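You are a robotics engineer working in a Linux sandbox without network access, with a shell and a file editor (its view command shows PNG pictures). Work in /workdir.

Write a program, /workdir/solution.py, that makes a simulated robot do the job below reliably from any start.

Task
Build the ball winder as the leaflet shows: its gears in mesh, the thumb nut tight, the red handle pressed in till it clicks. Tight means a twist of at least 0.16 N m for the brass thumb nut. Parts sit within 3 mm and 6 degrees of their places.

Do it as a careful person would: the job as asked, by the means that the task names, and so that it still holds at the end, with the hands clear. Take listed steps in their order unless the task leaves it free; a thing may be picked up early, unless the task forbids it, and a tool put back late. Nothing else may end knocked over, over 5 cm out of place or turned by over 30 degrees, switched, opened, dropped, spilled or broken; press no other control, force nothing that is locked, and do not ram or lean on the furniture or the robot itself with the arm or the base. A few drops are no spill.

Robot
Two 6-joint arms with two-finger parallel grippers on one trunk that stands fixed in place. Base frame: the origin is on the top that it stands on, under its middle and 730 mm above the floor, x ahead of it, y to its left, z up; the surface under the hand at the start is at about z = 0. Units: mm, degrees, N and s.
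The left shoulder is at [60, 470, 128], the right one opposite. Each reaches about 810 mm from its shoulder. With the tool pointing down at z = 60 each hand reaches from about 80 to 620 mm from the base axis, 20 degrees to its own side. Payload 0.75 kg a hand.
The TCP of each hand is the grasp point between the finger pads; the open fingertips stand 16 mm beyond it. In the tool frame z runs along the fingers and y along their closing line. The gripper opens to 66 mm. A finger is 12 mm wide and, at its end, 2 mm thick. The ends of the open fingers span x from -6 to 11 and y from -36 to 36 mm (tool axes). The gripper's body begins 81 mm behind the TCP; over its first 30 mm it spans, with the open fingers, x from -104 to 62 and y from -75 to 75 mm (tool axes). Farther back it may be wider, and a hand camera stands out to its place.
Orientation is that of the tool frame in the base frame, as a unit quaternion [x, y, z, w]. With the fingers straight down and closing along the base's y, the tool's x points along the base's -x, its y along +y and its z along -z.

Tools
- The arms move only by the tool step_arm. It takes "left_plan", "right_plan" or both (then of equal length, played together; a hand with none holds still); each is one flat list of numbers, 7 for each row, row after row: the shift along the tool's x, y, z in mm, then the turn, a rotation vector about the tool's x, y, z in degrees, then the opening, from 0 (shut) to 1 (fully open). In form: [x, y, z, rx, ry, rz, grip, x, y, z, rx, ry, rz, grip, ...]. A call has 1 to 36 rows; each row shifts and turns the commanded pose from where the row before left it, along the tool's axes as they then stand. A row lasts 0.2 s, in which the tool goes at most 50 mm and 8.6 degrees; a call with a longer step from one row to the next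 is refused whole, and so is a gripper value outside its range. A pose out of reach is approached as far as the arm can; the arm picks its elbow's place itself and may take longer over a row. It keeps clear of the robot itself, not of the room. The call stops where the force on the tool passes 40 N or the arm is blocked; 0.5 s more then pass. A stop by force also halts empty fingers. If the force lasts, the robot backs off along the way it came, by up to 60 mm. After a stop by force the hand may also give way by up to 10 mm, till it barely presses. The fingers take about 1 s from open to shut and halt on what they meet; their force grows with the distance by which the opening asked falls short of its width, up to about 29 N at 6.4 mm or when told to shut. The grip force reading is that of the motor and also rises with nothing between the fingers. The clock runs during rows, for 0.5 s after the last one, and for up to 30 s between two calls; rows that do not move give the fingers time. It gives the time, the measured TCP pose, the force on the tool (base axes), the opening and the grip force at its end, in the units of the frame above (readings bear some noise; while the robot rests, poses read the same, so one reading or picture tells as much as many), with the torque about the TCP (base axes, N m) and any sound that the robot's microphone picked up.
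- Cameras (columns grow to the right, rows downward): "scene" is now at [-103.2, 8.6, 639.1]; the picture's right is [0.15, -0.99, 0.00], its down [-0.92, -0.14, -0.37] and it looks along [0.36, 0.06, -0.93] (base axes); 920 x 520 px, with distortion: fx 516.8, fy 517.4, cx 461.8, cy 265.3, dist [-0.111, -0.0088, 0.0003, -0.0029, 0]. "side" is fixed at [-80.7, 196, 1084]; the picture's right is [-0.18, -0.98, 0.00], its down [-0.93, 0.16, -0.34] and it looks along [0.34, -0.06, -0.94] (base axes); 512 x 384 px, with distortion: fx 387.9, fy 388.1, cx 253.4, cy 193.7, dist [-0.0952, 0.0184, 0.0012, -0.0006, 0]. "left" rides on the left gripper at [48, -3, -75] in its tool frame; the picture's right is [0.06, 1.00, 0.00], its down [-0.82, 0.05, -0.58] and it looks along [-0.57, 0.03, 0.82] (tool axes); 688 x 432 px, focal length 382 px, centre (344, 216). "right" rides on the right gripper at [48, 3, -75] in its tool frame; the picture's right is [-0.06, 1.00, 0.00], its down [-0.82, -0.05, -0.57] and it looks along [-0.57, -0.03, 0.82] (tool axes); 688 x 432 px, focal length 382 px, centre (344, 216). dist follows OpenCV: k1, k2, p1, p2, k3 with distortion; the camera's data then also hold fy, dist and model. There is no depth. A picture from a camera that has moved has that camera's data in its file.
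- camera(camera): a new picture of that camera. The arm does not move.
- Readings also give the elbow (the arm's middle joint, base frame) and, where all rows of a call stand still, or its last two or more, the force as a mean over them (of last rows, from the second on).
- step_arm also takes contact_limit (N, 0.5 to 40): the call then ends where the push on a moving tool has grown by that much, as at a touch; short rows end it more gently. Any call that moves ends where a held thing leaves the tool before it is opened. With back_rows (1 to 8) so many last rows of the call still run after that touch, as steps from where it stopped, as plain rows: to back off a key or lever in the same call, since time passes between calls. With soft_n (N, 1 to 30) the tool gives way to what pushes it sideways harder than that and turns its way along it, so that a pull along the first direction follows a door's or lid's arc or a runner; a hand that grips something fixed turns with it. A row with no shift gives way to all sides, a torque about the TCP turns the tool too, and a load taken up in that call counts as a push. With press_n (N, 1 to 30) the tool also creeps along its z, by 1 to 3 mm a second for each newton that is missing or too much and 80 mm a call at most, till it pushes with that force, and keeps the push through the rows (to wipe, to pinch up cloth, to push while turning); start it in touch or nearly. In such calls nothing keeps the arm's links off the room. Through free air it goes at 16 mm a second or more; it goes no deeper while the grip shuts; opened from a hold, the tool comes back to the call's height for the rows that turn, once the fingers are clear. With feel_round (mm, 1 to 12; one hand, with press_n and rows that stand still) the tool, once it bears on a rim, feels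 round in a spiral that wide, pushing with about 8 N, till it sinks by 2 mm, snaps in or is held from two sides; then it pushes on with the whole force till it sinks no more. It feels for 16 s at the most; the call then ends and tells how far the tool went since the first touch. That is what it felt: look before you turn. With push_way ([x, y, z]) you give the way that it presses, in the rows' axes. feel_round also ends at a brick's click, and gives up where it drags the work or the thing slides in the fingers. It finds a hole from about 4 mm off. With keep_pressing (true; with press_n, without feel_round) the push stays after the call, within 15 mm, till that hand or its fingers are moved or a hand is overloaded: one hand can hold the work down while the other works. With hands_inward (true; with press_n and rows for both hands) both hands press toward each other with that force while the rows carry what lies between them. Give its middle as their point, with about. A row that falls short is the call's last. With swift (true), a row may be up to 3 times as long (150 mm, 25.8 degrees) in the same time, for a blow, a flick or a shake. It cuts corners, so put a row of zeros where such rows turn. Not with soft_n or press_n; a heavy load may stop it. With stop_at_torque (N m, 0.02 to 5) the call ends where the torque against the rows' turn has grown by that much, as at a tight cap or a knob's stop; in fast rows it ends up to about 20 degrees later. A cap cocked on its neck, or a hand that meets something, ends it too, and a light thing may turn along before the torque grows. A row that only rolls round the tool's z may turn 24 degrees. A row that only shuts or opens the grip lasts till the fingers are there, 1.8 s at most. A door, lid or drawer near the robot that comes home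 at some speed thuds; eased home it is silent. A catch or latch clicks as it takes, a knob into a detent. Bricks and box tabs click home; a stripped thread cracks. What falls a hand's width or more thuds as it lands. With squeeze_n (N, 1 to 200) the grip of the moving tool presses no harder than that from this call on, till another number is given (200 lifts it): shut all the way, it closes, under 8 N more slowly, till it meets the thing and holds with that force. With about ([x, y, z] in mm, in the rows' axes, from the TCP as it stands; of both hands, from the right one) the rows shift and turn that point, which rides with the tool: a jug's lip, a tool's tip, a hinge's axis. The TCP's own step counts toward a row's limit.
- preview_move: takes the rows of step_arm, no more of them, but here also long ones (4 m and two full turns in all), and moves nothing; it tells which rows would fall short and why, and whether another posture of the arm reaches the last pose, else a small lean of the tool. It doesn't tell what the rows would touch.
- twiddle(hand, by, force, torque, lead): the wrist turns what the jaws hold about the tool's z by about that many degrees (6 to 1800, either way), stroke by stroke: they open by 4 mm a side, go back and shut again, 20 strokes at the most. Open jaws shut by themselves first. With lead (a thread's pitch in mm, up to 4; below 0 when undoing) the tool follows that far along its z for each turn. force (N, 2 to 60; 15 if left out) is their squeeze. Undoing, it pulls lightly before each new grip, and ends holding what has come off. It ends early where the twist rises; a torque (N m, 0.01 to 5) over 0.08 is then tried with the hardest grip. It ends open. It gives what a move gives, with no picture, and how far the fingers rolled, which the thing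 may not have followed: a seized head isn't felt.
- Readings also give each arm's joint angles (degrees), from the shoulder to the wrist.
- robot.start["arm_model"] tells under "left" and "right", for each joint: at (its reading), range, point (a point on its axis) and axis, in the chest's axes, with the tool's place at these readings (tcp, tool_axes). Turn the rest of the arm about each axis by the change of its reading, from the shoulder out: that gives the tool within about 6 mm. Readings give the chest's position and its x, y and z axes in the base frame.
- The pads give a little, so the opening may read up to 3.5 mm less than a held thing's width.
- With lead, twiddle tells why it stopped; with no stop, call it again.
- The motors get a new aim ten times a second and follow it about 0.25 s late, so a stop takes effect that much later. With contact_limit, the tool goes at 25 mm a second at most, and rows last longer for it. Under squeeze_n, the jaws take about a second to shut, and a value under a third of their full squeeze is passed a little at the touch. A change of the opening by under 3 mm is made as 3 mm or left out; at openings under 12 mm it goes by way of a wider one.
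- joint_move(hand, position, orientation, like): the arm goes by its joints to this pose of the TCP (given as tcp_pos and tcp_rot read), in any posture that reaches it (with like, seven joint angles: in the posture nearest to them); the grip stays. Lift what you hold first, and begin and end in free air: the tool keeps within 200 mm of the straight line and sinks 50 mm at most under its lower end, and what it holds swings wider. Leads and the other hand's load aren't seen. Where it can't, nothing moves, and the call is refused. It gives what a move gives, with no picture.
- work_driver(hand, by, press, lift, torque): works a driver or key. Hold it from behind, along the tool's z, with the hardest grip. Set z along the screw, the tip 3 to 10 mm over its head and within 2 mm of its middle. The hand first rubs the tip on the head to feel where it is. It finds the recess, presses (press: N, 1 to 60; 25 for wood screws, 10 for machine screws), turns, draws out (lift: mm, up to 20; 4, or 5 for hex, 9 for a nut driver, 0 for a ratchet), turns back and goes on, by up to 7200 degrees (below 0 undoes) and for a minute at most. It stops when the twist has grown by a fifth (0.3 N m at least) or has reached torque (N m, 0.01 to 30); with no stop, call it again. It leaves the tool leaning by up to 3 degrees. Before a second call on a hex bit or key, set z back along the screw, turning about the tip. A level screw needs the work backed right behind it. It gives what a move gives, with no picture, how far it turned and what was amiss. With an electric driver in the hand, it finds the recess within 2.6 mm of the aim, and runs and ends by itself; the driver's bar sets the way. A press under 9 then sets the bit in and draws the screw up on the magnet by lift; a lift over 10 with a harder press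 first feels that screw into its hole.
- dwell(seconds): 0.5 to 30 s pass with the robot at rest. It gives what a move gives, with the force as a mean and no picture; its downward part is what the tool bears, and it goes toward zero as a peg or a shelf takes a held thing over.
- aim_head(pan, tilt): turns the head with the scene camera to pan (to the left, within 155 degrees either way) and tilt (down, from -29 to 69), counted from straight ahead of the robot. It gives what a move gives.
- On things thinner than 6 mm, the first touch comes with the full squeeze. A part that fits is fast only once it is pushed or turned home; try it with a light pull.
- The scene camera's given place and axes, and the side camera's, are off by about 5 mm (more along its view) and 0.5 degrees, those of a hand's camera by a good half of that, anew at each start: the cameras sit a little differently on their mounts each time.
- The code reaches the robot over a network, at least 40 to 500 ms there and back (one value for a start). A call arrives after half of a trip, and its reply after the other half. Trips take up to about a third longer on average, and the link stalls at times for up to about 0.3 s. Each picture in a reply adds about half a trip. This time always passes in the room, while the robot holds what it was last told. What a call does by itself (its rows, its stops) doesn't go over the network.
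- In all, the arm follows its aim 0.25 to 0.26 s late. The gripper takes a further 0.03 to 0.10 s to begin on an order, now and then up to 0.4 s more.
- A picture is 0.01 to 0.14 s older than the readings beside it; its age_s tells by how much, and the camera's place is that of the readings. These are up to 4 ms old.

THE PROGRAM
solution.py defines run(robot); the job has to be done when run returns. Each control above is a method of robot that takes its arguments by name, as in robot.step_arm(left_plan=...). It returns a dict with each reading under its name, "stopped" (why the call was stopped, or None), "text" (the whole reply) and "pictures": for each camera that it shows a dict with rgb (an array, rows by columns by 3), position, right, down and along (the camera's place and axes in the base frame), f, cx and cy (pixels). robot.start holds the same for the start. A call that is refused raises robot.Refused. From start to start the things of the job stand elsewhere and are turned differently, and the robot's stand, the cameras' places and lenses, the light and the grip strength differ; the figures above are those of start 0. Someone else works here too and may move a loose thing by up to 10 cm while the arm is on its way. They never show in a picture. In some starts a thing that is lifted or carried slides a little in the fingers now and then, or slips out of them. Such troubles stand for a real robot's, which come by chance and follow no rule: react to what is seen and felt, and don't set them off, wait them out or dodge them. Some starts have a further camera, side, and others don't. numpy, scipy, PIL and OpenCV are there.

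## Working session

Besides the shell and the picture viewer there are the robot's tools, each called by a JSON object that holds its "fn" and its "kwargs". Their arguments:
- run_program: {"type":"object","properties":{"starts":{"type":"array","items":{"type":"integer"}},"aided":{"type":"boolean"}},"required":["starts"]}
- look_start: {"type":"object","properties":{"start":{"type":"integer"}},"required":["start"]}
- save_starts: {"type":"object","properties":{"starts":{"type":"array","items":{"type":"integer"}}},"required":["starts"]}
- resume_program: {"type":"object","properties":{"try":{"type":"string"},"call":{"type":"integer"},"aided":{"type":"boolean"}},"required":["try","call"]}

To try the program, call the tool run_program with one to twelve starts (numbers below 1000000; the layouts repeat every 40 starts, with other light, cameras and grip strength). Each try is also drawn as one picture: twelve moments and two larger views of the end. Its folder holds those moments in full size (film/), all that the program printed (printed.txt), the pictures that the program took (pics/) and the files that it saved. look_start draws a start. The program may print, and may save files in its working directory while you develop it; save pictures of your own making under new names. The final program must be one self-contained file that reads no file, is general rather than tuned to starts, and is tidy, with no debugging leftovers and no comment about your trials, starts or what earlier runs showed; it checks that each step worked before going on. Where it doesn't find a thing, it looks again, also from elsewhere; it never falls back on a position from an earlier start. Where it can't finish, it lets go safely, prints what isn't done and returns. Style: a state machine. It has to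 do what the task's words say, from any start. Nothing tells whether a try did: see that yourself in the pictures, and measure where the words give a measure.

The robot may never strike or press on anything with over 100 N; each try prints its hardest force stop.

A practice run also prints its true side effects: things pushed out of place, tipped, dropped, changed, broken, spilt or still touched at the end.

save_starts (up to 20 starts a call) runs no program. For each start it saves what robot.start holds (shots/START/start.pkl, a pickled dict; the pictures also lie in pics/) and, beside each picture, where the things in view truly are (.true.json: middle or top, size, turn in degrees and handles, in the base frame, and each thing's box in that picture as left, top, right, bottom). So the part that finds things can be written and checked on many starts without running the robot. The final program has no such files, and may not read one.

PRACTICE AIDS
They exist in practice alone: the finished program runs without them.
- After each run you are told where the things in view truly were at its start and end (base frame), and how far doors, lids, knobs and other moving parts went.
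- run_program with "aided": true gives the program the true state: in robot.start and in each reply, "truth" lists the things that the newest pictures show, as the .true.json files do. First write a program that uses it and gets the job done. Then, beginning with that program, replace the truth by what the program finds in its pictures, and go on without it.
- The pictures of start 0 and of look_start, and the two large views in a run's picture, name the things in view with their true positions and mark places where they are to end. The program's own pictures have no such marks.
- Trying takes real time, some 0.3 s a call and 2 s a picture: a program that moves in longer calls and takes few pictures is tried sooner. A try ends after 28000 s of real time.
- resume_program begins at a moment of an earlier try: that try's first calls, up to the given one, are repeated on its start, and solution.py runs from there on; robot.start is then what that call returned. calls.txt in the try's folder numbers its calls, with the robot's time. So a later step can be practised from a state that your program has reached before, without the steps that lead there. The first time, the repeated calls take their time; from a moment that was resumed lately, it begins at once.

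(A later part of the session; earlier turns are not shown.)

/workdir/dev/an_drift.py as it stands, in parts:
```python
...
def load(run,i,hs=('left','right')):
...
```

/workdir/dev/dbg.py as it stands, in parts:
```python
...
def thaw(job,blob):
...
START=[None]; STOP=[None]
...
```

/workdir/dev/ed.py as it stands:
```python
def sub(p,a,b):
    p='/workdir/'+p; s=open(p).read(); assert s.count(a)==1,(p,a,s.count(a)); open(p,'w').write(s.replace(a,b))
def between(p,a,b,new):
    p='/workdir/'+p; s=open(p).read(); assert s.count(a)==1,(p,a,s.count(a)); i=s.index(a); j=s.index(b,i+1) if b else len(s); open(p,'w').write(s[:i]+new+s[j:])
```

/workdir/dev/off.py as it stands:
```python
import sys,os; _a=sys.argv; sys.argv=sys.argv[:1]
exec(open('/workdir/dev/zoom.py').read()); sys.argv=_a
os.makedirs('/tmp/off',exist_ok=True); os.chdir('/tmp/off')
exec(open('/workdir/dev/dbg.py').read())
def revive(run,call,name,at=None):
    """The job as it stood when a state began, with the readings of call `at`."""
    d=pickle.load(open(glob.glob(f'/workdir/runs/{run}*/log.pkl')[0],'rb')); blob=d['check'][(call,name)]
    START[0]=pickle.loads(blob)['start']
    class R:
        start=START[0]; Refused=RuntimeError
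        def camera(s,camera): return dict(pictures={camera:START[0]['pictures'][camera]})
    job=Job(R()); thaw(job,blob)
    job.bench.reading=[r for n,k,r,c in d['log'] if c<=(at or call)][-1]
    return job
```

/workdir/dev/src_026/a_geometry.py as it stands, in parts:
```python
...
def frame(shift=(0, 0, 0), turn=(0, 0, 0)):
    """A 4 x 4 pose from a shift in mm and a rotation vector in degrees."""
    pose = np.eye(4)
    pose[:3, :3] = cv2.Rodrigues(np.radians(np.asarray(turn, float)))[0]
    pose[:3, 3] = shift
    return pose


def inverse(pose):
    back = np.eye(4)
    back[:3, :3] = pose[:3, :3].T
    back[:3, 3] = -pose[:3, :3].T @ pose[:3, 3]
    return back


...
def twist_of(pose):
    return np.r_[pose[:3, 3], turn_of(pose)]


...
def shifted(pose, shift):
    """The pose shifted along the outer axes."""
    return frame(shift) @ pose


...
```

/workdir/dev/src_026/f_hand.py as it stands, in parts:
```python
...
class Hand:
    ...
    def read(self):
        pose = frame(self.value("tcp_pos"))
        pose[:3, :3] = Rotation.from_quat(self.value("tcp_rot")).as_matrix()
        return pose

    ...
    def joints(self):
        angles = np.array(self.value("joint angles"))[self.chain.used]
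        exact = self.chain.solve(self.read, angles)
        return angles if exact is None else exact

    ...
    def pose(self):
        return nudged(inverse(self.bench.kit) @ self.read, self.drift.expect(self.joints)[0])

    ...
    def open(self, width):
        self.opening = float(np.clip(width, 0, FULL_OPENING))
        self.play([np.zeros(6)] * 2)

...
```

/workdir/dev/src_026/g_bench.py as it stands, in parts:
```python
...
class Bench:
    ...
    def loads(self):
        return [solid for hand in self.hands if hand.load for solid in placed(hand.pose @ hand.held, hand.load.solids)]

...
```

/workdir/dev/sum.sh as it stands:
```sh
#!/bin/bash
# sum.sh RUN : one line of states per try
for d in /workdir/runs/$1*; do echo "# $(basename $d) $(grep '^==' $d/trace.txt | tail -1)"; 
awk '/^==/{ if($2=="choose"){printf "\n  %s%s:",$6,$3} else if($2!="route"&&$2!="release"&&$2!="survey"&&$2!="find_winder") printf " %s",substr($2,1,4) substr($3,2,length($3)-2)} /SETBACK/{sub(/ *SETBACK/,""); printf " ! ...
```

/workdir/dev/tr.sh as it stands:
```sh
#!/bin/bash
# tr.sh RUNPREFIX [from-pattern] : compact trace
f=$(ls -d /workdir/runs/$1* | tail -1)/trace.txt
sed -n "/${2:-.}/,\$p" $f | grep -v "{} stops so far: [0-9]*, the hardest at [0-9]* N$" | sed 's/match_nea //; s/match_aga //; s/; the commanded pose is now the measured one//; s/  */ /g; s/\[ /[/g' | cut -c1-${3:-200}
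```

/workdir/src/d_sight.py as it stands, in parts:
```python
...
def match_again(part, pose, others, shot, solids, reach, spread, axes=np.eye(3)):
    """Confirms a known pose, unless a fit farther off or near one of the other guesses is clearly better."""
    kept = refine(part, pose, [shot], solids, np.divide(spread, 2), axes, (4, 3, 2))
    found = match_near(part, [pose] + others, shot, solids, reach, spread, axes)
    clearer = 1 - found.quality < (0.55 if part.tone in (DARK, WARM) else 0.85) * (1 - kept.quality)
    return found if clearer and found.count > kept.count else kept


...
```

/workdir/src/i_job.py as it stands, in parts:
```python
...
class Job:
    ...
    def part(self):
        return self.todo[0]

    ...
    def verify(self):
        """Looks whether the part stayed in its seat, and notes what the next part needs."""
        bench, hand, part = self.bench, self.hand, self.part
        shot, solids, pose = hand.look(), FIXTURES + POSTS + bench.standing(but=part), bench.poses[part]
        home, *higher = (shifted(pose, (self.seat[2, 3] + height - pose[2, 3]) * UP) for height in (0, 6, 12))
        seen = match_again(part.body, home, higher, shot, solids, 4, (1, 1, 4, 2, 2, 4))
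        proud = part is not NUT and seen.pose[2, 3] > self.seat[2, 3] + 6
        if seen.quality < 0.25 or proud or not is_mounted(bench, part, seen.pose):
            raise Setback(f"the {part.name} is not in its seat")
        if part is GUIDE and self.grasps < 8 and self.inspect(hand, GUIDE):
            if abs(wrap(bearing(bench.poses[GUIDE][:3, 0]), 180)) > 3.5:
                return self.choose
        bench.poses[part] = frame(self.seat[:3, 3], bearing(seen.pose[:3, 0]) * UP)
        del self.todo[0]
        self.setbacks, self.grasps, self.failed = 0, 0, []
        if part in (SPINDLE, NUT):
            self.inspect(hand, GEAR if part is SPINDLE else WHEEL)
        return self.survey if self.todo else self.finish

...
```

```bash
cd /workdir; cat dev/zoom.py; cat dev/calls.py; for s in 6 10; do dev/tr.sh 027_start$s "== lower" 200 | head -40; echo; done
```

```text
exec(open('/workdir/dev/base.py').read())
BY={p.name:p for p in PARTS}; _L={}
def load(run,i):
    if run not in _L: _L[run]=pickle.load(open(sorted(glob.glob(f'/workdir/runs/{run}*'))[-1]+'/log.pkl','rb'))['pics']
    v=_L[run][i]
    if v['pic']['rgb'].ndim<3: v['pic']['rgb']=cv2.imdecode(v['pic']['rgb'],1)
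    S=Shot(v['pic'])
    if 'pose' in v: S.pose=v['pose']
    if 'mount' in v: S.blocked=finger_cover(S,v['mount'],v['r'][v['cam']+'_grip_width']); S.anchored=v['anchored']
    return v,S
def zoom(v,S,items,box,s=3,gamma=.6):
    im=big(v['pic']['rgb'],s,gamma); back=inverse(S.pose)
    for part,T,col in items:
        e=moved(back@T,part_edges(part,S.pose[:3,3],T,FIXTURES)); draw(im,S,e[S.sees(e[:,:3])],col,s,16)
    x0,y0,x1,y1=[int(b*s) for b in box]; return im[y0:y1,x0:x1]
if __name__=='__main__' and len(sys.argv)>1:
    ims=[];labs=[]
    for run,i in eval(sys.argv[1]):
        v,S=load(run,i); items=[(BY[v['load']],v['tool']@v['held'],(0,255,0))] if v.get('load') and len(sys.argv)<5 else []
        ims.append(zoom(v,S,items,eval(sys.argv[2]))); labs.append(f'{run[1:3]}.{run[9:]}:{i}')
    mont(ims,int(sys.argv[3]),1.0,labels=labs)
exec(open('/workdir/dev/base.py').read())
run=sorted(glob.glob(f'/workdir/runs/{sys.argv[1]}*'))[-1]; D=pickle.load(open(run+'/log.pkl','rb'))
for name,k,r,n in D['log']:
    if any(a<=n<=b for a,b in eval(sys.argv[2])) and name=='step_arm':
        side='left' if 'left_plan' in k else 'right'; rows=np.reshape(k[side+'_plan'],(-1,7))
        P=[p for p in D['pics'] if p['call']<n and p['cam']==side and 'tool' in p][-1]
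        T=P['tool']@inverse(tcp(P['r'],side))@tcp(r,side); w=r[side+'_grip_width']
        print(n,side[0],len(rows),'sum',rows[:,:3].sum(0).round(1),'tcp',T[:3,3].round(1),'tilt %.0f'%tilt_of(T),'tips',carry(T,[(3,w/2,16),(3,-w/2,16)]).round(1).tolist(),'w',w,'F',r[side+'_force'],(r['stopped'] or '')[:20])
== lower [34] t=87.0 real=200 small gear left
 [35] glide to [0. 2.7 52.5] miss [0.4 -0.1 0.2] [-0.1 -0. 0.2] F [1.2, -4.3, 6.9]
 [36] glide to [0. 2.7 49.7] miss [0.7 -0.2 -0.8] [-0.3 -0.3 0. ] F [2.7, -5.1, 5.5]
 [37] glide to [0. 2.7 45.8] miss [0.5 0.1 -0.1] [-0.1 -0.2 -0.2] F [0.8, -1.5, 4.6]
 [38] glide to [0. 2.7 42.7] miss [0.5 -0. -0. ] [0. -0. 0.3] F [2.4, -4.1, 6.7]
 [39] glide to [0. 2.7 39.7] miss [0.4 -0.1 -0.1] [-0.1 -0.1 0.1] F [3.3, -5.9, 6.7]
 [40] glide to [0. 2.7 37.5] miss [0.2 -0.2 -0.2] [-0.1 -0.1 0.1] F [3.4, -6.9, 6.2]
 [41] pic 14 l d=0.5/0.1 at [1.2 1.2 69.1] w 20.4
 small gear q0.62 [0.1 2.3 37.9] tilt 0.4 yaw 80.2
== release [41] t=96.0 real=222 small gear left
== verify [43] t=101.4 real=233 small gear left
 [44] pic 15 l d=0.2/0.1 at [-2.1 2.9 109.7] w 39.8
 small gear q0.18 [0.1 2.5 37.7] tilt 0.5 yaw 79.7
 SETBACK the small gear is not in its seat
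== recover [44] t=101.4 real=234 small gear left
== survey [46] t=105.0 real=236 small gear left
 [48] pic 16 overview True [-0.3 0.4 0.1]
 find_part small gear q0.95 [0.1 2.9 38.7] tilt 0.3 yaw -5.5
 find_part spindle q0.69 [-54.7 258.6 8.6] tilt 0.1 yaw 0.1
 find_part crank wheel q0.79 [43.3 -222.6 8.8] tilt 0.2 yaw 3.4
 find_part thumb nut q0.90 [148. -218.7 9. ] tilt 0.0 yaw 0.0
 find_part handle q0.86 [78.4 215.5 15.1] tilt 85.1 yaw 3.3
 find_part yarn guide q0.92 [105.9 244.7 11. ] tilt 0.6 yaw -0.6
== search [48] t=109.3 real=262 small gear left
 [50] pic 17 l d=0.3/0.1 at [-28.2 1.9 127. ] w 66.0
 find_part small gear q0.82 [0.3 2.9 38.3] tilt 0.8 yaw -5.1
== choose [50] t=119.7 real=270 small gear left
== approach [50] t=119.7 real=272 small gear left
 [52] pic 18 l d=0.4/0.1 at [-2.5 1.4 124.1] w 42.0
 match_lyi small gear q0.78 [-0.1 3. 38.1] tilt 0.8 yaw -5.1
 [53] settle 0x [-0.1 -0. -2. ] F [-0.5, -3.7, 5.9]
 [54] pic 19 l d=0.4/0.2 at [-0.7 1.2 91.8] w 42.0
 match_lyi small gear q0.70 [-0.2 2.6 37.9] tilt 0.8 yaw -5.0
== take [54] t=127.5 real=283 small gear left
 [56] settle 0x [-0.7 0.3 -1.1] F [0.4, -4.3, 4.9]
== lower [57] t=132.8 real=287 small gear left
 [58] glide to [0. 2.7 37.9] miss [-0.2 -0.1 -0.1] [-0.1 -0.2 -0.1] F [-0.9, 0.7, 3.7]
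 [59] pic 20 l d=0.6/0.1 at [0.3 -0.1 68.5] w 20.9
 small gear q0.56 [0. 2.3 37.7] tilt 0.4 yaw -7.0
== release [59] t=133.9 real=291 small gear left

== lower [33] t=54.6 real=85 small gear right
 [34] glide to [0. 2.7 52.5] miss [0.2 -0.4 -0.2] [-0.4 0. 0.1] F [-1.7, -16.7, -2.4]
 [35] glide to [0. 2.7 49.3] miss [0.2 -0.5 -2.3] [-0.1 -0.1 0.1] F [2.4, 6.7, 1.4]
 [36] glide to [0. 2.7 44. ] miss [0.3 -0.4 1.5] [-0. -0.1 -0.4] F [-0.2, -0.3, 3.2]
 [37] glide to [0. 2.7 42.5] miss [-0.1 -0.1 1.2] [0.1 0.2 0. ] F [0.3, 3.2, 4.6]
 [38] glide to [0. 2.7 40.7] miss [0.2 -0.6 -2.8] [-0.1 -0.2 -0.1] F [2.2, 4.1, 4.6]
 [39] pic 14 r d=0.2/0.1 at [0.4 2.8 68.4] w 20.3
 small gear q0.59 [0.4 2.3 37.7] tilt 0.4 yaw -0.2
== release [39] t=61.8 real=102 small gear right
== verify [41] t=67.3 real=107 small gear right
 [42] pic 15 r d=0.7/0.1 at [-2.1 3.9 116.1] w 40.6
 small gear q0.69 [0.4 3. 38.6] tilt 0.8 yaw -0.4
== survey [42] t=67.3 real=108 spindle right
 [44] pic 16 overview True [-0.1 -0.3 0.1]
 find_part spindle q0.77 [-22.2 227.4 8.6] tilt 0.0 yaw 0.1
 find_part crank wheel q0.80 [38. -240.1 8.8] tilt 0.0 yaw -1.4
 find_part thumb nut q0.95 [103.5 -20.9 8.9] tilt 0.0 yaw 0.0
 find_part handle q0.83 [81. 121.1 13.7] tilt 84.8 yaw 110.3
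 find_part yarn guide q0.93 [105.9 245.1 10.5] tilt 0.7 yaw -1.2
== choose [44] t=72.3 real=114 spindle right
 [47] pic 18 l d=6.2/4.6 at [-13.2 76.7 165.5] w 66.1
 [49] pic 19 l d=2.2/3.8 at [0.3 30.5 163.8] w 66.1
 [51] pic 20 l d=1.2/0.9 at [20.5 9.2 163.8] w 66.1
== approach [51] t=90.2 real=129 spindle left
 [53] pic 21 l d=1.2/0.3 at [-23.4 225.8 174.1] w 60.0
 match_lyi spindle q0.82 [-22.5 226.6 9.2] tilt 0.1 yaw 0.1
 [54] settle 0x [-0.5 -0.7 -0.4] F [-1.7, -1.4, 6.0]
 [55] pic 22 l d=0.4/0.1 at [-22.4 224.5 139.4] w 60.0
 match_lyi spindle q0.81 [-22.6 226.4 9.7] tilt 0.2 yaw -0.0
== take [55] t=96.3 real=136 spindle left
 [57] settle 0x [1. 0.2 -0.3] F [0.4, -0.1, 6.1]
 [60] pic 23 l d=0.1/0.1 at [-22.3 226.5 146.5] w 36.5
 spindle q0.74 [-22.6 227.1 38.4] tilt 0.0 yaw -0.3
== route [60] t=102.2 real=143 spindle left
== align [60] t=102.2 real=143 spindle left
 DROP spindle share 0.04
 SETBACK imitated slip
== recover [64] t=107.5 real=148 spindle left
== survey [66] t=110.3 real=150 spindle left
 [68] pic 24 overview True [-0.1 -0.2 0.1]
```

```bash
cd /workdir; ls runs | grep 027; python3 dev/show.py 027_start6 "[14,15]" 2 1.0
```

```text
027_start0
027_start1
027_start10
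027_start100
027_start103
027_start15
027_start17
027_start2
027_start3
027_start4
027_start6
027_start7
```

View /workdir/view/a.png

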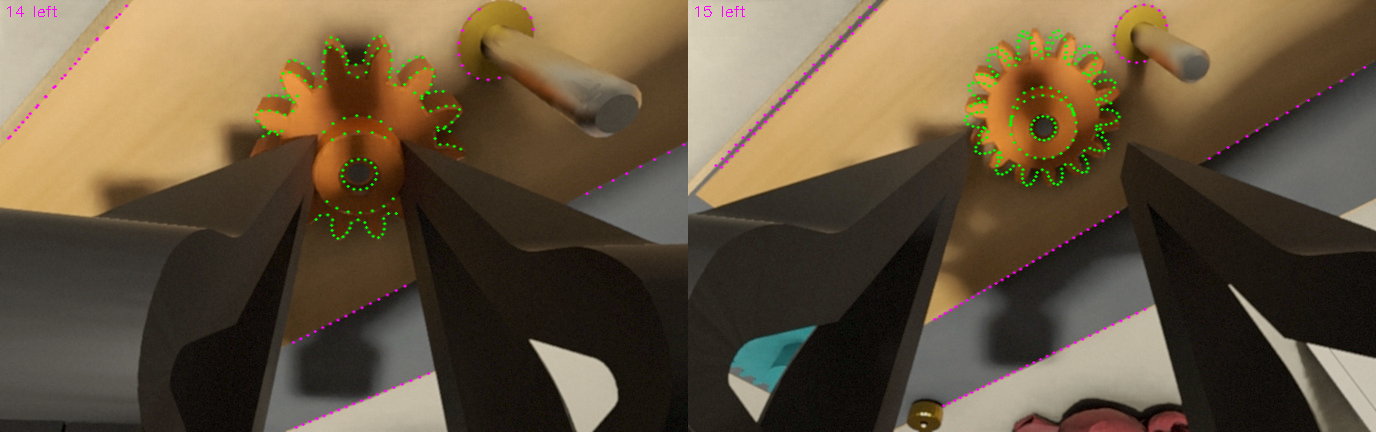

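```bash
cd /workdir; dev/tr.sh 027_start6 "== take" 200 | head -24; grep -n -B14 "not in its seat" runs/027_start10/trace.txt | cut -c1-160
```

```text
== take [18] t=62.4 real=166 small gear left
 [21] settle 1x [-0.6 -0.5 -0.1] F [9.2, -16.5, -0.6]
 [24] pic 10 l LOOSE d=0.0/0.0 at [157.1 9.6 63.4] w 20.6
 small gear q0.69 [157.9 10.8 32. ] tilt 0.8 yaw -2.8
== route [24] t=70.1 real=177 small gear left
== align [24] t=70.1 real=177 small gear left
 [26] pic 11 l d=0.7/0.1 at [-0.5 2.1 116.8] w 20.4
 small gear q0.58 [-1.3 3.3 85.2] tilt 0.4 yaw 80.1
 [28] pic 12 l d=0.1/0.0 at [0.3 0.5 102.5] w 20.4
 small gear q0.60 [-0.5 1.9 70.9] tilt 0.4 yaw 80.0
== enter [28] t=79.2 real=189 small gear left
 [29] glide to [0. 2.7 66.8] miss [0.8 0.7 -2.1] [0.1 -0.3 -0.2] F [1.3, -6.7, 4.1]
 [30] glide to [0. 2.7 61.7] miss [0.5 0.7 0.9] [-0.1 0.3 0.3] F [-0.1, 0.5, 4.8]
 [31] glide to [0. 2.7 59.6] miss [0.8 -0.4 -0.2] [-0.2 -0. 0. ] F [1.4, -2.5, 5.4]
 [32] glide to [0. 2.7 56.4] miss [-0.2 -0.3 -0.7] [-0.1 -0.1 -0.1] F [-0.7, 4.5, 1.9]
 [33] glide to [0. 2.7 52.7] miss [0.1 -0.4 2.5] [-0.1 -0.1 -0.1] F [1.4, -4.3, 7.4]
 [34] pic 13 l d=0.2/0.1 at [0.9 1. 87. ] w 20.4
 small gear q0.62 [-0.1 2.2 55.5] tilt 0.2 yaw 79.9
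== lower [34] t=87.0 real=200 small gear left
 [35] glide to [0. 2.7 52.5] miss [0.4 -0.1 0.2] [-0.1 -0. 0.2] F [1.2, -4.3, 6.9]
 [36] glide to [0. 2.7 49.7] miss [0.7 -0.2 -0.8] [-0.3 -0.3 0. ] F [2.7, -5.1, 5.5]
 [37] glide to [0. 2.7 45.8] miss [0.5 0.1 -0.1] [-0.1 -0.2 -0.2] F [0.8, -1.5, 4.6]
 [38] glide to [0. 2.7 42.7] miss [0.5 -0. -0. ] [0. -0. 0.3] F [2.4, -4.1, 6.7]
 [39] glide to [0. 2.7 39.7] miss [0.4 -0.1 -0.1] [-0.1 -0.1 0.1] F [3.3, -5.9, 6.7]
38-      match_aga small gear q0.65 [ 0.3  2.4 53. ] tilt 0.2 yaw 80.3
39-== lower [34] t=74.4 real=157 small gear left
40-   [35] glide to [ 0.   2.7 52.5] miss [-0.1 -0.1 -1.5] [-0.1  0.   0.4] F [1.9, -7.4, 5.5]
41-   [36] glide to [ 0.   2.7 48. ] miss [ 0.2 -0.1  0.5] [-0.3 -0.   0.2] F [0.2, -6.5, 5.1]
42-   [37] glide to [ 0.   2.7 45.6] miss [ 0.1 -0.   0.3] [-0.  -0.1 -0.6] F [0.9, -2.7, 4.3]
43-   [38] glide to [ 0.   2.7 42.9] miss [ 0.1  0.1 -0.3] [-0.1  0.2  0.2] F [0.3, -4.2, 3.7]
44-   [39] glide to [ 0.   2.7 39.5] miss [ 0.1  0.1 -0.2] [ 0.2 -0.1  0.2] F [2.1, -9.1, 6.0]
45-   [40] glide to [ 0.   2.7 37.5] miss [ 0.2  0.4 -0.4] [-0.   0.  -0.2] F [3.3, -15.3, 11.6]
46-   [41] pic 14 l  d=0.4/0.1 at [ 0.9  2.1 68.5] w 19.8
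47-      match_aga small gear q0.60 [ 0.5  2.4 37.5] tilt 1.1 yaw 80.9
48-== release [41] t=83.1 real=184 small gear left
49-== verify [43] t=88.6 real=198 small gear left
50-   [44] pic 15 l  d=0.2/0.0 at [ -0.7   4.9 105.6] w 39.8
51-      match_aga small gear q0.21 [ 0.3  2.2 37.7] tilt 1.4 yaw 81.1
52:   SETBACK the small gear is not in its seat
```

```bash
cd /workdir; cat > /tmp/e.py <<'P'
exec(open('/workdir/dev/ed.py').read())
sub('src/i_job.py',"""        home, *higher = (shifted(pose, (self.seat[2, 3] + height - pose[2, 3]) * UP) for height in (0, 6, 12))
        seen = match_again(part.body, home, higher, shot, solids, 4, (1, 1, 4, 2, 2, 4))
""","""        home, *others = (shifted(pose, (self.seat[2, 3] + height - pose[2, 3]) * UP) @ frame(turn=spin * UP)
                         for height in (0, 6, 12) for spin in part.spins)
        seen = match_again(part.body, home, others, shot, solids, 4, (1, 1, 4, 2, 2, 4))
""")
P
python3 /tmp/e.py; grep -n -B28 -A6 "hardest at 61\|61 N\|passed" runs/027_start4/trace.txt | sed 's/  */ /g' | cut -c1-260 | head -60; python3 dev/calls.py 027_start4 "[(308,318)]"
```

```text
312- [296] glide to [ 13.3 -39.9 66.7] miss [-0.8 0. -5.9] [-0.5 0.2 -0.2] F [0.4, 1.0, -1.7]
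313-== sight [296] t=512.6 real=762 handle right
314- [299] pic 67 r d=0.1/0.1 at [ 3.5 -25.2 128.9] w 17.5
315- match_aga handle q0.77 [ 1. -27.8 63.7] tilt 1.7 yaw -59.3
316- match_nea crank wheel q0.83 [ -0.4 -75.1 39.5] tilt 0.3 yaw 70.6
317- find_cran crank wheel q0.62 [ -0.4 -75.1 39.5] tilt 0.3 yaw 70.6
318-== enter [299] t=515.1 real=766 handle right
319- [300] glide to [ 11.9 -40.2 57.6] miss [-0.7 -0.9 -2.4] [-0.3 0.2 -0.2] F [2.4, 15.6, 0.0]
320- [301] glide to [ 11.9 -40.2 52.2] miss [0.1 0.9 1.6] [ 0.2 0. -0. ] F [1.4, 8.3, 2.9]
321- [302] glide to [ 11.9 -40.2 50.8] miss [ 0.8 -0.5 -0.5] [-0.2 -0.2 -0.2] F [-1.1, -6.1, 0.0]
322- [303] glide to [ 11.9 -40.2 47.3] miss [ 0.4 0.6 -0.1] [-0.2 -0.1 -0.2] F [-0.9, -0.3, 3.7]
323- [304] glide to [ 11.9 -40.2 44.2] miss [ 0.2 1. -0.4] [ 0.2 0.1 -0.1] F [0.7, 7.6, 3.9]
324-== press [304] t=521.9 real=775 handle right
325- [305] glide to [ 11.9 -40.2 40.1] miss [1. 0.7 1.4] [ 0.3 -0.1 0.1] F [0.9, 1.8, 6.8]
326- [306 t=525.1] step_arm {'press_n': 10, 'push_way': [0.25687586429617754, -0.008369884992095874, 0.9664081618898464]} heard: snap
327- [306] push (10, 8) {'push_way': [0.25687586429617754, -0.008369884992095874, 0.9664081618898464]} tcp [ 14.9 -37.4 105.2] tilt 15.6 F [0.6, 4.5, 13.2] T [-0.32, -0.03, -0.05]
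328- [307] push (1, 6) {} tcp [ 14.4 -37.8 105.3] tilt 15.5 F [1.2, 2.1, 3.6] T [0.37, -0.07, 0.01]
329-== release [307] t=526.9 real=786 handle right
330-== verify [309] t=531.6 real=789 handle right
331- [310] pic 68 r d=0.2/0.1 at [ 5.2 -47.7 149.1] w 37.8
332- match_aga handle q0.81 [ 12. -40.7 41.7] tilt 0.2 yaw -59.3
333-== survey [310] t=531.6 real=790 yarn guide right
334- [312] pic 69 overview True [0.1 0.4 0. ]
335- find_part yarn guide q0.92 [105.4 244.7 10.9] tilt 0.7 yaw -0.9
336-== choose [312] t=536.2 real=794 yarn guide right
337-== approach [312] t=536.2 real=794 yarn guide left
338- [314] pic 70 l d=1.0/0.2 at [ 86.8 227.9 130.3] w 32.8
339- match_lyi yarn guide q0.72 [105. 244.6 10.8] tilt 0.7 yaw -0.9
340: [315 t=542.0] step_arm {} stopped in row 3 (left hand): the force on the tool passed its limit at 61 N (the readings are from after the stop); the commanded pose is now the measured one
341- [317] settle 2x [0.4 0.9 0.7] F [-2.9, 3.0, -7.0]
342- [318] pic 71 l d=0.5/0.0 at [ 99.8 245.1 93.4] w 32.8
343- match_lyi yarn guide q0.71 [105. 244.8 10.8] tilt 0.7 yaw -0.8
344-== take [318] t=544.5 real=803 yarn guide left
345- [321] settle 1x [-0.6 -0. 0.2] F [-1.1, -3.0, 7.3]
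346- [324] pic 72 l d=0.1/0.1 at [104.7 244.7 100.3] w 12.5
308 r 8 sum [0. 0. 0.] tcp [ 11.7 -39.8 103.7] tilt 15 tips [[-0.8, -25.5, 87.5], [25.9, -52.3, 87.4]] w 37.8 F [-0.1, 4.1, 3.1] 
309 r 5 sum [ -8.    2.  -64.9] tcp [  4.2 -48.1 148.7] tilt 15 tips [[-8.2, -33.8, 132.5], [18.3, -60.7, 132.4]] w 37.8 F [0.0, 0.3, -7.9] 
311 r 19 sum [ 113.5 -412.9  -95. ] tcp [  49.  -488.1  238.1] tilt 1 tips [[46.2, -469.0, 222.3], [46.0, -506.8, 222.0]] w 37.8 F [-7.2, 1.2, -7.7] 
313 l 16 sum [  14.3 -205.6  112.8] tcp [ 93.5 226.9 133.4] tilt 15 tips [[95.3, 242.8, 116.8], [94.0, 210.1, 117.6]] w 32.8 F [1.1, 0.1, 6.9] 
315 l 3 sum [-3.6 18.  38.1] tcp [ 97.5 228.1 126.3] tilt 15 tips [[99.3, 243.9, 109.5], [98.0, 211.1, 110.7]] w 32.8 F [-1.2, 4.9, -3.0] stopped in row 3 (le
316 l 5 sum [ 7.1 19.5 35.6] tcp [ 97.4 243.2  93.7] tilt 13 tips [[98.2, 259.7, 77.5], [97.7, 226.9, 77.3]] w 32.8 F [-0.2, -2.1, 6.6] 
317 l 2 sum [-7.8 -1.5 -7.8] tcp [100.4 245.8  93.9] tilt 12 tips [[101.1, 262.4, 77.8], [100.7, 229.6, 77.5]] w 32.8 F [-2.9, 3.0, -7.0] 
```

```bash
cd /workdir; python3 dev/calls.py 027_start4 "[(1,314)]" | grep " l " | tail -22 | cut -c1-200; dev/sum.sh 027_start4
```

```text
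# 027_start4 == finish [423] t=842.4 real=1248  left

  small[7]: appr14~ take18~ alig23 !! imitated slip!! reco27 sear31
  small[40]: appr40 take44 alig51 ente55 lowe61 veri71
  spindle[74]: appr74 take78 alig85 ente89 lowe96 veri128
  crank[131]: appr131 take135 alig141 ente145 lowe152 veri162
  thumb[165]: appr165 take169 alig175 ente179 scre185 tigh253 veri256
  handle[261]: appr261~ take266~ hand272 sigh286 ente289 sigh296 ente299 pres304 <snap> veri309
  yarn[312]: appr312 take318 sigh324 !! imitated slip!! reco328 sear332
  yarn[336]: appr336 take340 set_345 sear352
  yarn[356]: appr357 take361~ hand368~~ sigh383 ente386 pres391 veri400
  yarn[404]: appr404 take409 pres412 veri419 fini423Traceback (most recent call last):
  File "/workdir/dev/calls.py", line 6, in <module>
    P=[p for p in D['pics'] if p['call']<n and p['cam']==side and 'tool' in p][-1]
      ~~~~~~~~~~~~~~~~~~~~~~~~~~~~~~~~~~~~~~~~~~~~~~~~~~~~~~~~~~~~~~~~~~~~~~~~^^^^
IndexError: list index out of range
```

```bash
cd /workdir; python3 dev/calls.py 027_start4 "[(258,314)]" | grep " l " | cut -c1-200; dev/tr.sh 027_start4 "== approach \[261" | head -40
```

```text
258 l 36 sum [  1.9  21.9 -15.1] tcp [ -0.1 -46.1 151.2] tilt 1 tips [[33.0, -42.9, 135.5], [-33.0, -43.5, 134.9]] w 66.0 F [3.4, -21.7, 2.3] 
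260 l 23 sum [258.9 339.6 -91. ] tcp [ 83.6 427.3 247.5] tilt 1 tips [[81.1, 460.3, 231.2], [80.2, 394.3, 231.6]] w 66.0 F [0.4, 1.5, -5.6] 
262 l 27 sum [-261.3 -140.8  187.9] tcp [185.8 114.4  70.7] tilt 2 tips [[202.4, 115.4, 55.2], [170.7, 119.6, 54.4]] w 32.0 F [2.5, -2.8, 5.8] 
264 l 3 sum [24.4  6.2 28. ] tcp [189.2 136.3  38.8] tilt 0 tips [[205.4, 136.9, 22.7], [173.7, 141.5, 22.8]] w 32.0 F [1.7, -2.9, 5.2] 
265 l 2 sum [ 0.8  3.9 -6.2] tcp [191.  137.8  38.6] tilt 0 tips [[207.4, 138.6, 22.7], [175.7, 143.1, 22.5]] w 32.0 F [-4.0, 3.5, 0.6] 
267 l 2 sum [-1.7  0.4  2.5] tcp [190.2 136.9  37.6] tilt 0 tips [[206.5, 137.5, 21.6], [174.8, 142.3, 21.7]] w 32.0 F [-9.3, 9.3, -0.4] 
268 l 4 sum [ 2.  -3.3 25.3] tcp [190.9 136.2  18.2] tilt 0 tips [[207.2, 136.7, 2.2], [175.5, 141.6, 2.2]] w 32.0 F [0.8, 0.9, 10.5] 
269 l 2 sum [ 0.4 -1.1  2.3] tcp [190.9 136.2  18.1] tilt 0 tips [[207.2, 136.7, 2.1], [175.5, 141.6, 2.1]] w 32.0 F [3.6, -3.3, 18.4] 
270 l 2 sum [0. 0. 0.] tcp [189.9 136.   18.2] tilt 0 tips [[195.7, 138.1, 2.2], [184.9, 139.7, 2.2]] w 10.9 F [0.3, -0.6, 18.3] 
271 l 4 sum [ -3.9   7.7 -48.4] tcp [189.7 137.4  41.8] tilt 1 tips [[195.4, 139.7, 25.8], [184.7, 141.3, 25.9]] w 10.8 F [-1.1, -0.1, -8.1] 
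273 l 33 sum [  21.6 -177.2  -49.5] tcp [ 82.9 -38.5 180.2] tilt 40 tips [[69.8, -42.5, 169.9], [76.7, -50.8, 170.0]] w 10.8 F [-8.2, 10.8, -3.4] 
282 l 2 sum [0. 0. 0.] tcp [ 85.4 -38.9 183.3] tilt 40 tips [[64.1, -33.0, 172.5], [87.6, -61.4, 173.6]] w 36.9 F [-0.3, -0.1, -0.9] 
283 l 6 sum [  9.4   1.5 -76.7] tcp [114.2 -12.2 227.5] tilt 41 tips [[92.8, -6.2, 216.9], [116.3, -34.7, 217.7]] w 36.9 F [-1.4, 0.6, -8.1] 
284 l 5 sum [-37.4  54.4 -27.6] tcp [117.6  57.7 230.3] tilt 40 tips [[96.4, 63.7, 219.5], [119.9, 35.3, 220.5]] w 36.9 F [10.8, -13.6, 2.4] 
285 l 18 sum [ -72.5  338.6 -109.5] tcp [ 93.1 431.1 246.4] tilt 1 tips [[90.2, 449.3, 230.0], [90.2, 412.4, 230.6]] w 36.9 F [9.2, -1.6, 5.2] 
313 l 16 sum [  14.3 -205.6  112.8] tcp [ 93.5 226.9 133.4] tilt 15 tips [[95.3, 242.8, 116.8], [94.0, 210.1, 117.6]] w 32.8 F [1.1, 0.1, 6.9] 
== approach [261] t=442.4 real=673 handle left
 [263] pic 59 l d=0.4/0.1 at [180.9 115. 66.6] w 32.0
 match_lyi handle q0.84 [186.1 107.8 2.6] tilt 85.4 yaw 174.5
 [265] settle 1x [-0.1 0.2 0.5] F [-4.0, 3.5, 0.6]
 [266] pic 60 l LOOSE d=0.0/0.0 at [190.6 137.2 38.2] w 32.0
 match_lyi handle q0.73 [185.7 106.8 3.9] tilt 89.3 yaw 171.8
== take [266] t=458.7 real=697 handle left
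 [269] settle 1x [-0.5 1. -2.4] F [3.6, -3.3, 18.4]
 [272] pic 61 l LOOSE d=0.0/0.0 at [189.7 137.4 41.9] w 10.8
 handle q0.77 [185.9 109.6 28.2] tilt 85.5 yaw 174.9
== route [272] t=468.8 real=708 handle left
== hand_over [272] t=468.8 real=708 handle left
 [274] pic 62 l d=1.1/0.3 at [84.8 -38.8 183. ] w 10.8
 handle q0.65 [94.9 -30.9 154. ] tilt 44.5 yaw -27.7
 [276] settle 0x [-0.5 -1.7 -1.2] F [-1.8, -9.9, -1.6]
 [277] pic 63 r d=0.6/0.2 at [36.2 -86.6 230.4] w 43.9
 handle q0.80 [95.4 -30.5 156.8] tilt 45.2 yaw -27.7
 [278] settle 0x [-0.5 -0.2 0.4] F [-2.8, -10.2, -0.8]
 [279] pic 64 r d=0.2/0.0 at [48.1 -72.2 216.5] w 43.9
 handle q0.81 [95.6 -30.7 156.8] tilt 45.3 yaw -27.9
 [280] settle 0x [-0.5 -0.4 1.4] F [-2.8, -10.0, -0.4]
 [286] pic 65 r d=0.3/0.1 at [60.6 -57.1 203.8] w 17.5
 handle q0.89 [96.5 -30.8 157.2] tilt 45.3 yaw -28.0
== route [286] t=497.3 real=742 handle right
== sight [286] t=497.3 real=742 handle right
 [289] pic 66 r d=0.3/0.0 at [4.3 -25.9 124.6] w 17.5
 handle q0.74 [2.6 -27.8 59.8] tilt 0.1 yaw -59.9
 crank wheel q0.88 [0.2 -74.5 39.4] tilt 0.2 yaw 69.3
 find_cran crank wheel q0.63 [0.2 -74.5 39.4] tilt 0.2 yaw 69.3
== enter [289] t=503.0 real=749 handle right
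 [290] glide to [13.3 -39.9 57.6] miss [-1.8 -0.1 2. ] [-0.2 -0. 0.1] F [2.2, 16.6, 1.0]
 [291] glide to [13.3 -39.9 56.6] miss [0.3 -0.7 -2.2] [0.1 0.4 0. ] F [0.6, 10.7, 1.1]
 [292] glide to [13.3 -39.9 51.5] miss [1.4 -0.7 1.6] [-0.1 -0.3 -0. ] F [0.1, -5.0, 2.0]
 [293] glide to [13.3 -39.9 50. ] miss [0.9 0.5 1.8] [0.1 -0.3 -0. ] F [0.7, -0.6, 4.3]
 [294] glide to [13.3 -39.9 48.8] miss [0.2 1.3 2.4] [0.2 0.2 0. ] F [-1.6, -1.1, 8.1]
 [295] glide to [13.3 -39.9 48.3] miss [1.1 2.4 2.5] [0.5 -0.2 0. ] F [0.5, 1.1, 8.0]
 [296] glide to [13.3 -39.9 66.7] miss [-0.8 0. -5.9] [-0.5 0.2 -0.2] F [0.4, 1.0, -1.7]
== sight [296] t=512.6 real=762 handle right
 [299] pic 67 r d=0.1/0.1 at [3.5 -25.2 128.9] w 17.5
 handle q0.77 [1. -27.8 63.7] tilt 1.7 yaw -59.3
```

```bash
cd /workdir; cat > /tmp/a.py <<'P'
exec(open('/workdir/dev/off.py').read())
run='027_start4'
D=pickle.load(open(glob.glob(f'/workdir/runs/{run}')[0]+'/log.pkl','rb'))
prev=None
for name,k,r,n in D['log']:
    if name=='step_arm' and 'left_plan' in k and 255<n<322:
        rows=np.reshape(k['left_plan'],(-1,7)); T=np.eye(4)
        for row in rows: T=T@frame(row[:3],row[3:6])
        want=tcp(prev,'left')@T
        print(n,len(rows),'miss',twist_of(inverse(want)@tcp(r,'left')).round(1),r['left_joint angles'],[l for l in r['text'].split('\n') if 'short' in l or 'command' in l])
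    prev=r
job=revive(run,312,'approach')
h=job.hand
print(job.grasp.pose.round(2)); print(h.aim,h.joints,h.slack)
job=revive(run,272,'hand_over'); h=job.hand; print(h.aim,h.joints,h.slack)
job=revive(run,286,'route'); h=job.bench.left; print(h.aim,h.joints,h.slack)
P
python3 /tmp/a.py
```

```text
256 5 miss [-0.8  1.3 12.2 -0.7 -1.3  0.1] [81.0, 37.1, 0.0, 53.8, 0.3, 88.8, 147.1] []
258 36 miss [-3.3  0.3 -4.4 -0.2 -0.6 -0.7] [80.7, 28.8, 0.0, 64.3, -0.4, 85.5, -7.4] []
260 23 miss [-1.1  6.2  5.4  2.6  0.6  0.4] [4.6, -39.4, 0.0, 122.8, 1.7, 95.9, 5.3] []
262 27 miss [ 2.5  7.1 -8.3 -0.9  0.4 -0.5] [51.9, 18.1, 0.0, 97.8, -0.9, 62.3, -44.0] []
264 3 miss [-2.3 -1.2  0.1  0.1 -0.2  0.2] [48.6, 19.0, 0.0, 102.5, 0.7, 57.0, -48.8] []
265 2 miss [ 1.  -2.4  6.3  0.4  0.4  0.2] [48.6, 19.0, 0.0, 102.5, -0.2, 57.1, -48.1] []
267 2 miss [ 1.3 -0.7 -1.9 -0.   0.2  0. ] [48.6, 19.4, 0.0, 102.1, 0.1, 57.5, -48.8] []
268 4 miss [-2.6  4.2 -5.9 -0.5 -0.4  0.1] [48.6, 21.3, 0.0, 103.4, 0.1, 53.8, -48.8] []
269 2 miss [-0.4  1.1 -2.2 -0.1 -0.2 -0. ] [48.6, 21.3, 0.0, 103.5, 0.1, 53.7, -48.8] []
270 2 miss [-0.3 -1.  -0.1 -0.  -0.2 -0.2] [48.7, 21.2, 0.0, 103.6, 0.2, 53.6, -48.6] []
271 4 miss [ 5.2 -8.1 24.4  2.4  2.1  0.1] [48.5, 19.0, 0.0, 101.8, 0.1, 58.5, -48.7] []
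273 33 miss [  9.1   1.8 -14.8   1.9  -0.6   1.5] [56.4, 25.0, 0.0, 73.4, 41.0, 77.3, 89.4] []
282 2 miss [ 0.2 -0.3  0.  -0.1  0.1  0.1] [56.4, 25.0, 0.0, 73.4, 41.0, 77.3, 89.4] []
283 6 miss [-10.5  -1.3  17.7  -2.1   0.5  -1.4] [51.6, 23.1, 0.0, 68.0, 40.7, 86.3, 90.7] []
284 5 miss [ 3.8 -2.7 -5.8  1.2 -0.3  0.5] [45.7, 12.1, 0.0, 83.7, 40.4, 86.1, 83.2] []
285 18 miss [-1.4  4.4 -1.1  1.9 -0.5  0.1] [4.5, -37.6, 0.0, 120.0, 1.1, 97.1, 6.6] []
313 16 miss [-0.2  0.4 -5.3 -0.1 -0.7 -0.2] [60.9, -17.4, 0.0, 128.8, -13.5, 60.7, 66.4] []
315 3 miss [ -5.1 -17.2 -32.    2.7  -2.5   0.7] [58.5, -17.6, 0.0, 130.0, -13.3, 57.0, 64.1] ['stopped in row 3 (left hand): the force on the tool passed its limit at 61 N (the readings are from after the stop); the commanded pose is now the measured one']
316 5 miss [ 1.3 -3.8 -4.4  0.7 -0.6 -0.1] [56.5, -14.5, 0.0, 133.7, -13.2, 53.5, 64.2] []
317 2 miss [ 4.9  4.4  8.1 -1.3  1.2  0.3] [55.5, -14.5, 0.0, 133.7, -12.8, 53.7, 62.9] []
319 2 miss [ 0.1  1.6  3.1 -0.7  0.3  0.2] [55.5, -14.6, 0.0, 133.6, -13.3, 53.5, 63.0] []
320 4 miss [ -6.2  -6.  -12.2   1.8  -1.4  -0.4] [54.7, -11.9, 0.0, 135.1, -13.9, 49.1, 63.8] []
321 2 miss [-0.8  0.1  0.4 -0.   0.2 -0.3] [54.4, -11.5, 0.0, 135.3, -13.4, 48.7, 63.3] []
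[[ -0.98   0.02   0.22 105.5 ]
 [  0.02   1.     0.   244.35]
 [ -0.22   0.01  -0.98  73.23]
 [  0.     0.     0.     1.  ]]
[  7.71 -35.9  118.09  -0.87  96.87   8.11] [  4.5  -37.64 120.09   1.    97.03   6.53] [-0.08 -0.52  0.38 -0.08  0.15 -0.08]
[ 48.42  18.33  99.79  -1.    59.16 -49.41] [ 48.54  18.98 101.82   0.1   58.43 -48.62] [-0.08 -0.99 -0.38 -0.08  0.15 -0.05]
[  7.71 -35.9  118.09  -0.87  96.87   8.11] [  4.6  -37.59 120.04   1.    97.03   6.63] [-0.08 -0.52  0.38 -0.08  0.15 -0.08]
```

```bash
cd /workdir; cat > /tmp/a.py <<'P'
exec(open('/workdir/dev/off.py').read())
def go(run,verbose):
    D=pickle.load(open(f'/workdir/runs/{run}/log.pkl','rb'))
    keys=sorted(D['check'],key=lambda k:k[0]); job=None; last={}; out=[]
    for c,name in keys:
        if name not in('approach','survey','align','sight','choose','verify','route','finish'): continue
        blob=D['check'][(c,name)]
        if job is None:
            START[0]=pickle.loads(blob)['start']
            class R:
                start=START[0]; Refused=RuntimeError
                def camera(s,camera): return dict(pictures={camera:START[0]['pictures'][camera]})
            job=Job(R())
        thaw(job,blob); job.bench.reading=[r for n,k,r,cc in D['log'] if cc<=c][-1]
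        for h in job.bench.hands:
            d=h.aim-h.joints-h.slack
            if h.side not in last or np.abs(d-last[h.side]).max()>.05:
                if verbose: print(c,name,job.todo[0].name if job.todo else '',h.side[0],d.round(1),h.joints.round())
                out.append(d)
            last[h.side]=d
    print(run,np.abs(out).max(0).round(1))
go('027_start4',1)
for r in sorted(os.listdir('/workdir/runs')):
    if r[:3] in('027',) and os.path.exists(f'/workdir/runs/{r}/log.pkl'): go(r,0)
P
python3 /tmp/a.py | awk '/ l \[/ || /^02/' | cut -c1-150 | head -80
```

```text
6 survey small gear l [ 1.8  0.2 -0.5 -1.   0.3  1.7] [  5. -38. 121.   1.  97.   5.]
40 choose small gear l [-0.1 -0.3 -0.2  0.4  0.   0.1] [79. 20. 82. -0. 77. 73.]
51 route small gear l [-0.2 -0.7  0.   0.7 -0.2 -0.6] [76. 24. 83.  0. 73. 25.]
71 verify small gear l [-0.2 -0.4 -0.1  0.8  0.  -0.5] [80. 20. 85. -0. 73. 36.]
74 choose spindle l [ 2.   0.4 -0.5 -1.2  0.2  2.2] [  6. -37. 120.   2.  95.   6.]
85 route spindle l [-0.8  0.4 -0.7  0.8  0.4 -1. ] [ 78. -27. 132.  -0.  74.   4.]
128 verify spindle l [-0.4 -0.3 -0.1  0.8 -0.  -0.4] [79. 10. 85. -0. 84. 37.]
131 choose crank wheel l [ 2.   0.5 -0.9 -1.3  0.3  2.4] [  6. -37. 121.   2.  95.   6.]
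141 route crank wheel l [ 2.   0.5 -0.8 -1.3  0.3  2.2] [  6. -37. 121.   2.  95.   6.]
175 route thumb nut l [ 0.   0.  -0.3  0.1  0.1 -0.1] [ 59.  12. 110.   0.  58.   0.]
256 verify thumb nut l [-0.  -0.3 -0.1 -0.2  0.1 -1. ] [ 81.  37.  54.   0.  89. 147.]
259 survey handle l [-0.2 -0.5  0.3  0.1  0.  -1.8] [81. 29. 64. -0. 86. -7.]
261 choose handle l [ 2.9  2.3 -2.4 -1.7 -0.6  1.6] [  5. -39. 123.   2.  96.   5.]
272 route handle l [-0.   0.3 -1.6 -1.   0.6 -0.7] [ 49.  19. 102.   0.  58. -49.]
286 route handle l [ 3.2  2.2 -2.3 -1.8 -0.3  1.6] [  5. -38. 120.   1.  97.   7.]
296 sight handle l [ 3.3  2.3 -2.4 -1.8 -0.3  1.7] [  5. -38. 120.   1.  97.   7.]
324 route yarn guide l [-0.7 -0.6 -0.   0.  -0.2 -0.8] [ 54. -15. 132. -12.  55.  62.]
330 survey yarn guide l [-0.6 -0.3 -0.5  0.3  0.3 -0.5] [ 65. -19. 121. -12.  72.  69.]
336 choose yarn guide l [-0.6 -0.3 -0.2  0.1  0.1 -0.7] [ 44. -21. 131.   0.  69. -77.]
345 route yarn guide l [-0.4 -0.6 -0.3  0.1  0.3 -0.4] [ 51. -13. 140.  -0.  52. -19.]
350 survey yarn guide l [-0.4 -1.5  0.3  0.2 -0.3 -0.4] [ 66.  35.  70.  -1.  75. -23.]
356 choose yarn guide l [-0.3 -1.2  0.   0.1 -0.3 -0.1] [ 63.  31.  65.   0.  84. -73.]
357 approach yarn guide l [-0.5  0.1 -0.7 -0.3  0.1 -0.5] [  8. -38. 121.   0.  95.   9.]
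383 route yarn guide l [-0.4 -1.1  0.1  0.3  0.4 -0.2] [ 53.  10.  99.  61.  53. -90.]
400 verify yarn guide l [-0.1 -1.  -0.4 -0.5 -0.2  0.2] [  68.    1.  109.   12.   73. -115.]
404 choose yarn guide l [ 0.  -0.8 -0.4 -0.5 -0.3 -0.2] [ 65.   3. 107.  14.  75.  63.]
419 verify yarn guide l [ 0.  -1.3  0.   0.2 -0.   0.3] [  68.    3.  108.   11.   73. -115.]
423 finish  l [ 0.  -0.9 -0.1  0.1  0.3 -0.1] [ 65.   3. 107.  14.  74.  63.]
027_start4 [3.3 2.3 2.4 2.1 1.2 2.4]
027_start0 [1.6 2.2 1.  1.2 1.2 2.5]
027_start1 [2.2 1.7 1.3 2.1 0.9 2.4]
027_start10 [1.6 1.5 1.4 1.3 0.9 2.4]
027_start100 [2.  1.7 1.  1.8 1.1 2.7]
027_start103 [2.3 1.3 0.9 2.3 1.2 2.9]
027_start15 [2.6 1.8 1.  1.5 1.1 2.8]
027_start17 [2.4 1.3 1.6 1.1 1.1 2.4]
027_start2 [3.1 2.6 2.  1.7 1.2 1.8]
027_start3 [ 2.6  6.1  7.4 21.4  9.9 22.7]
027_start4 [3.3 2.3 2.4 2.1 1.2 2.4]
027_start6 [2.  1.8 1.5 1.6 1.1 2.2]
027_start7 [2.  2.  1.  6.1 1.6 6.7]
```

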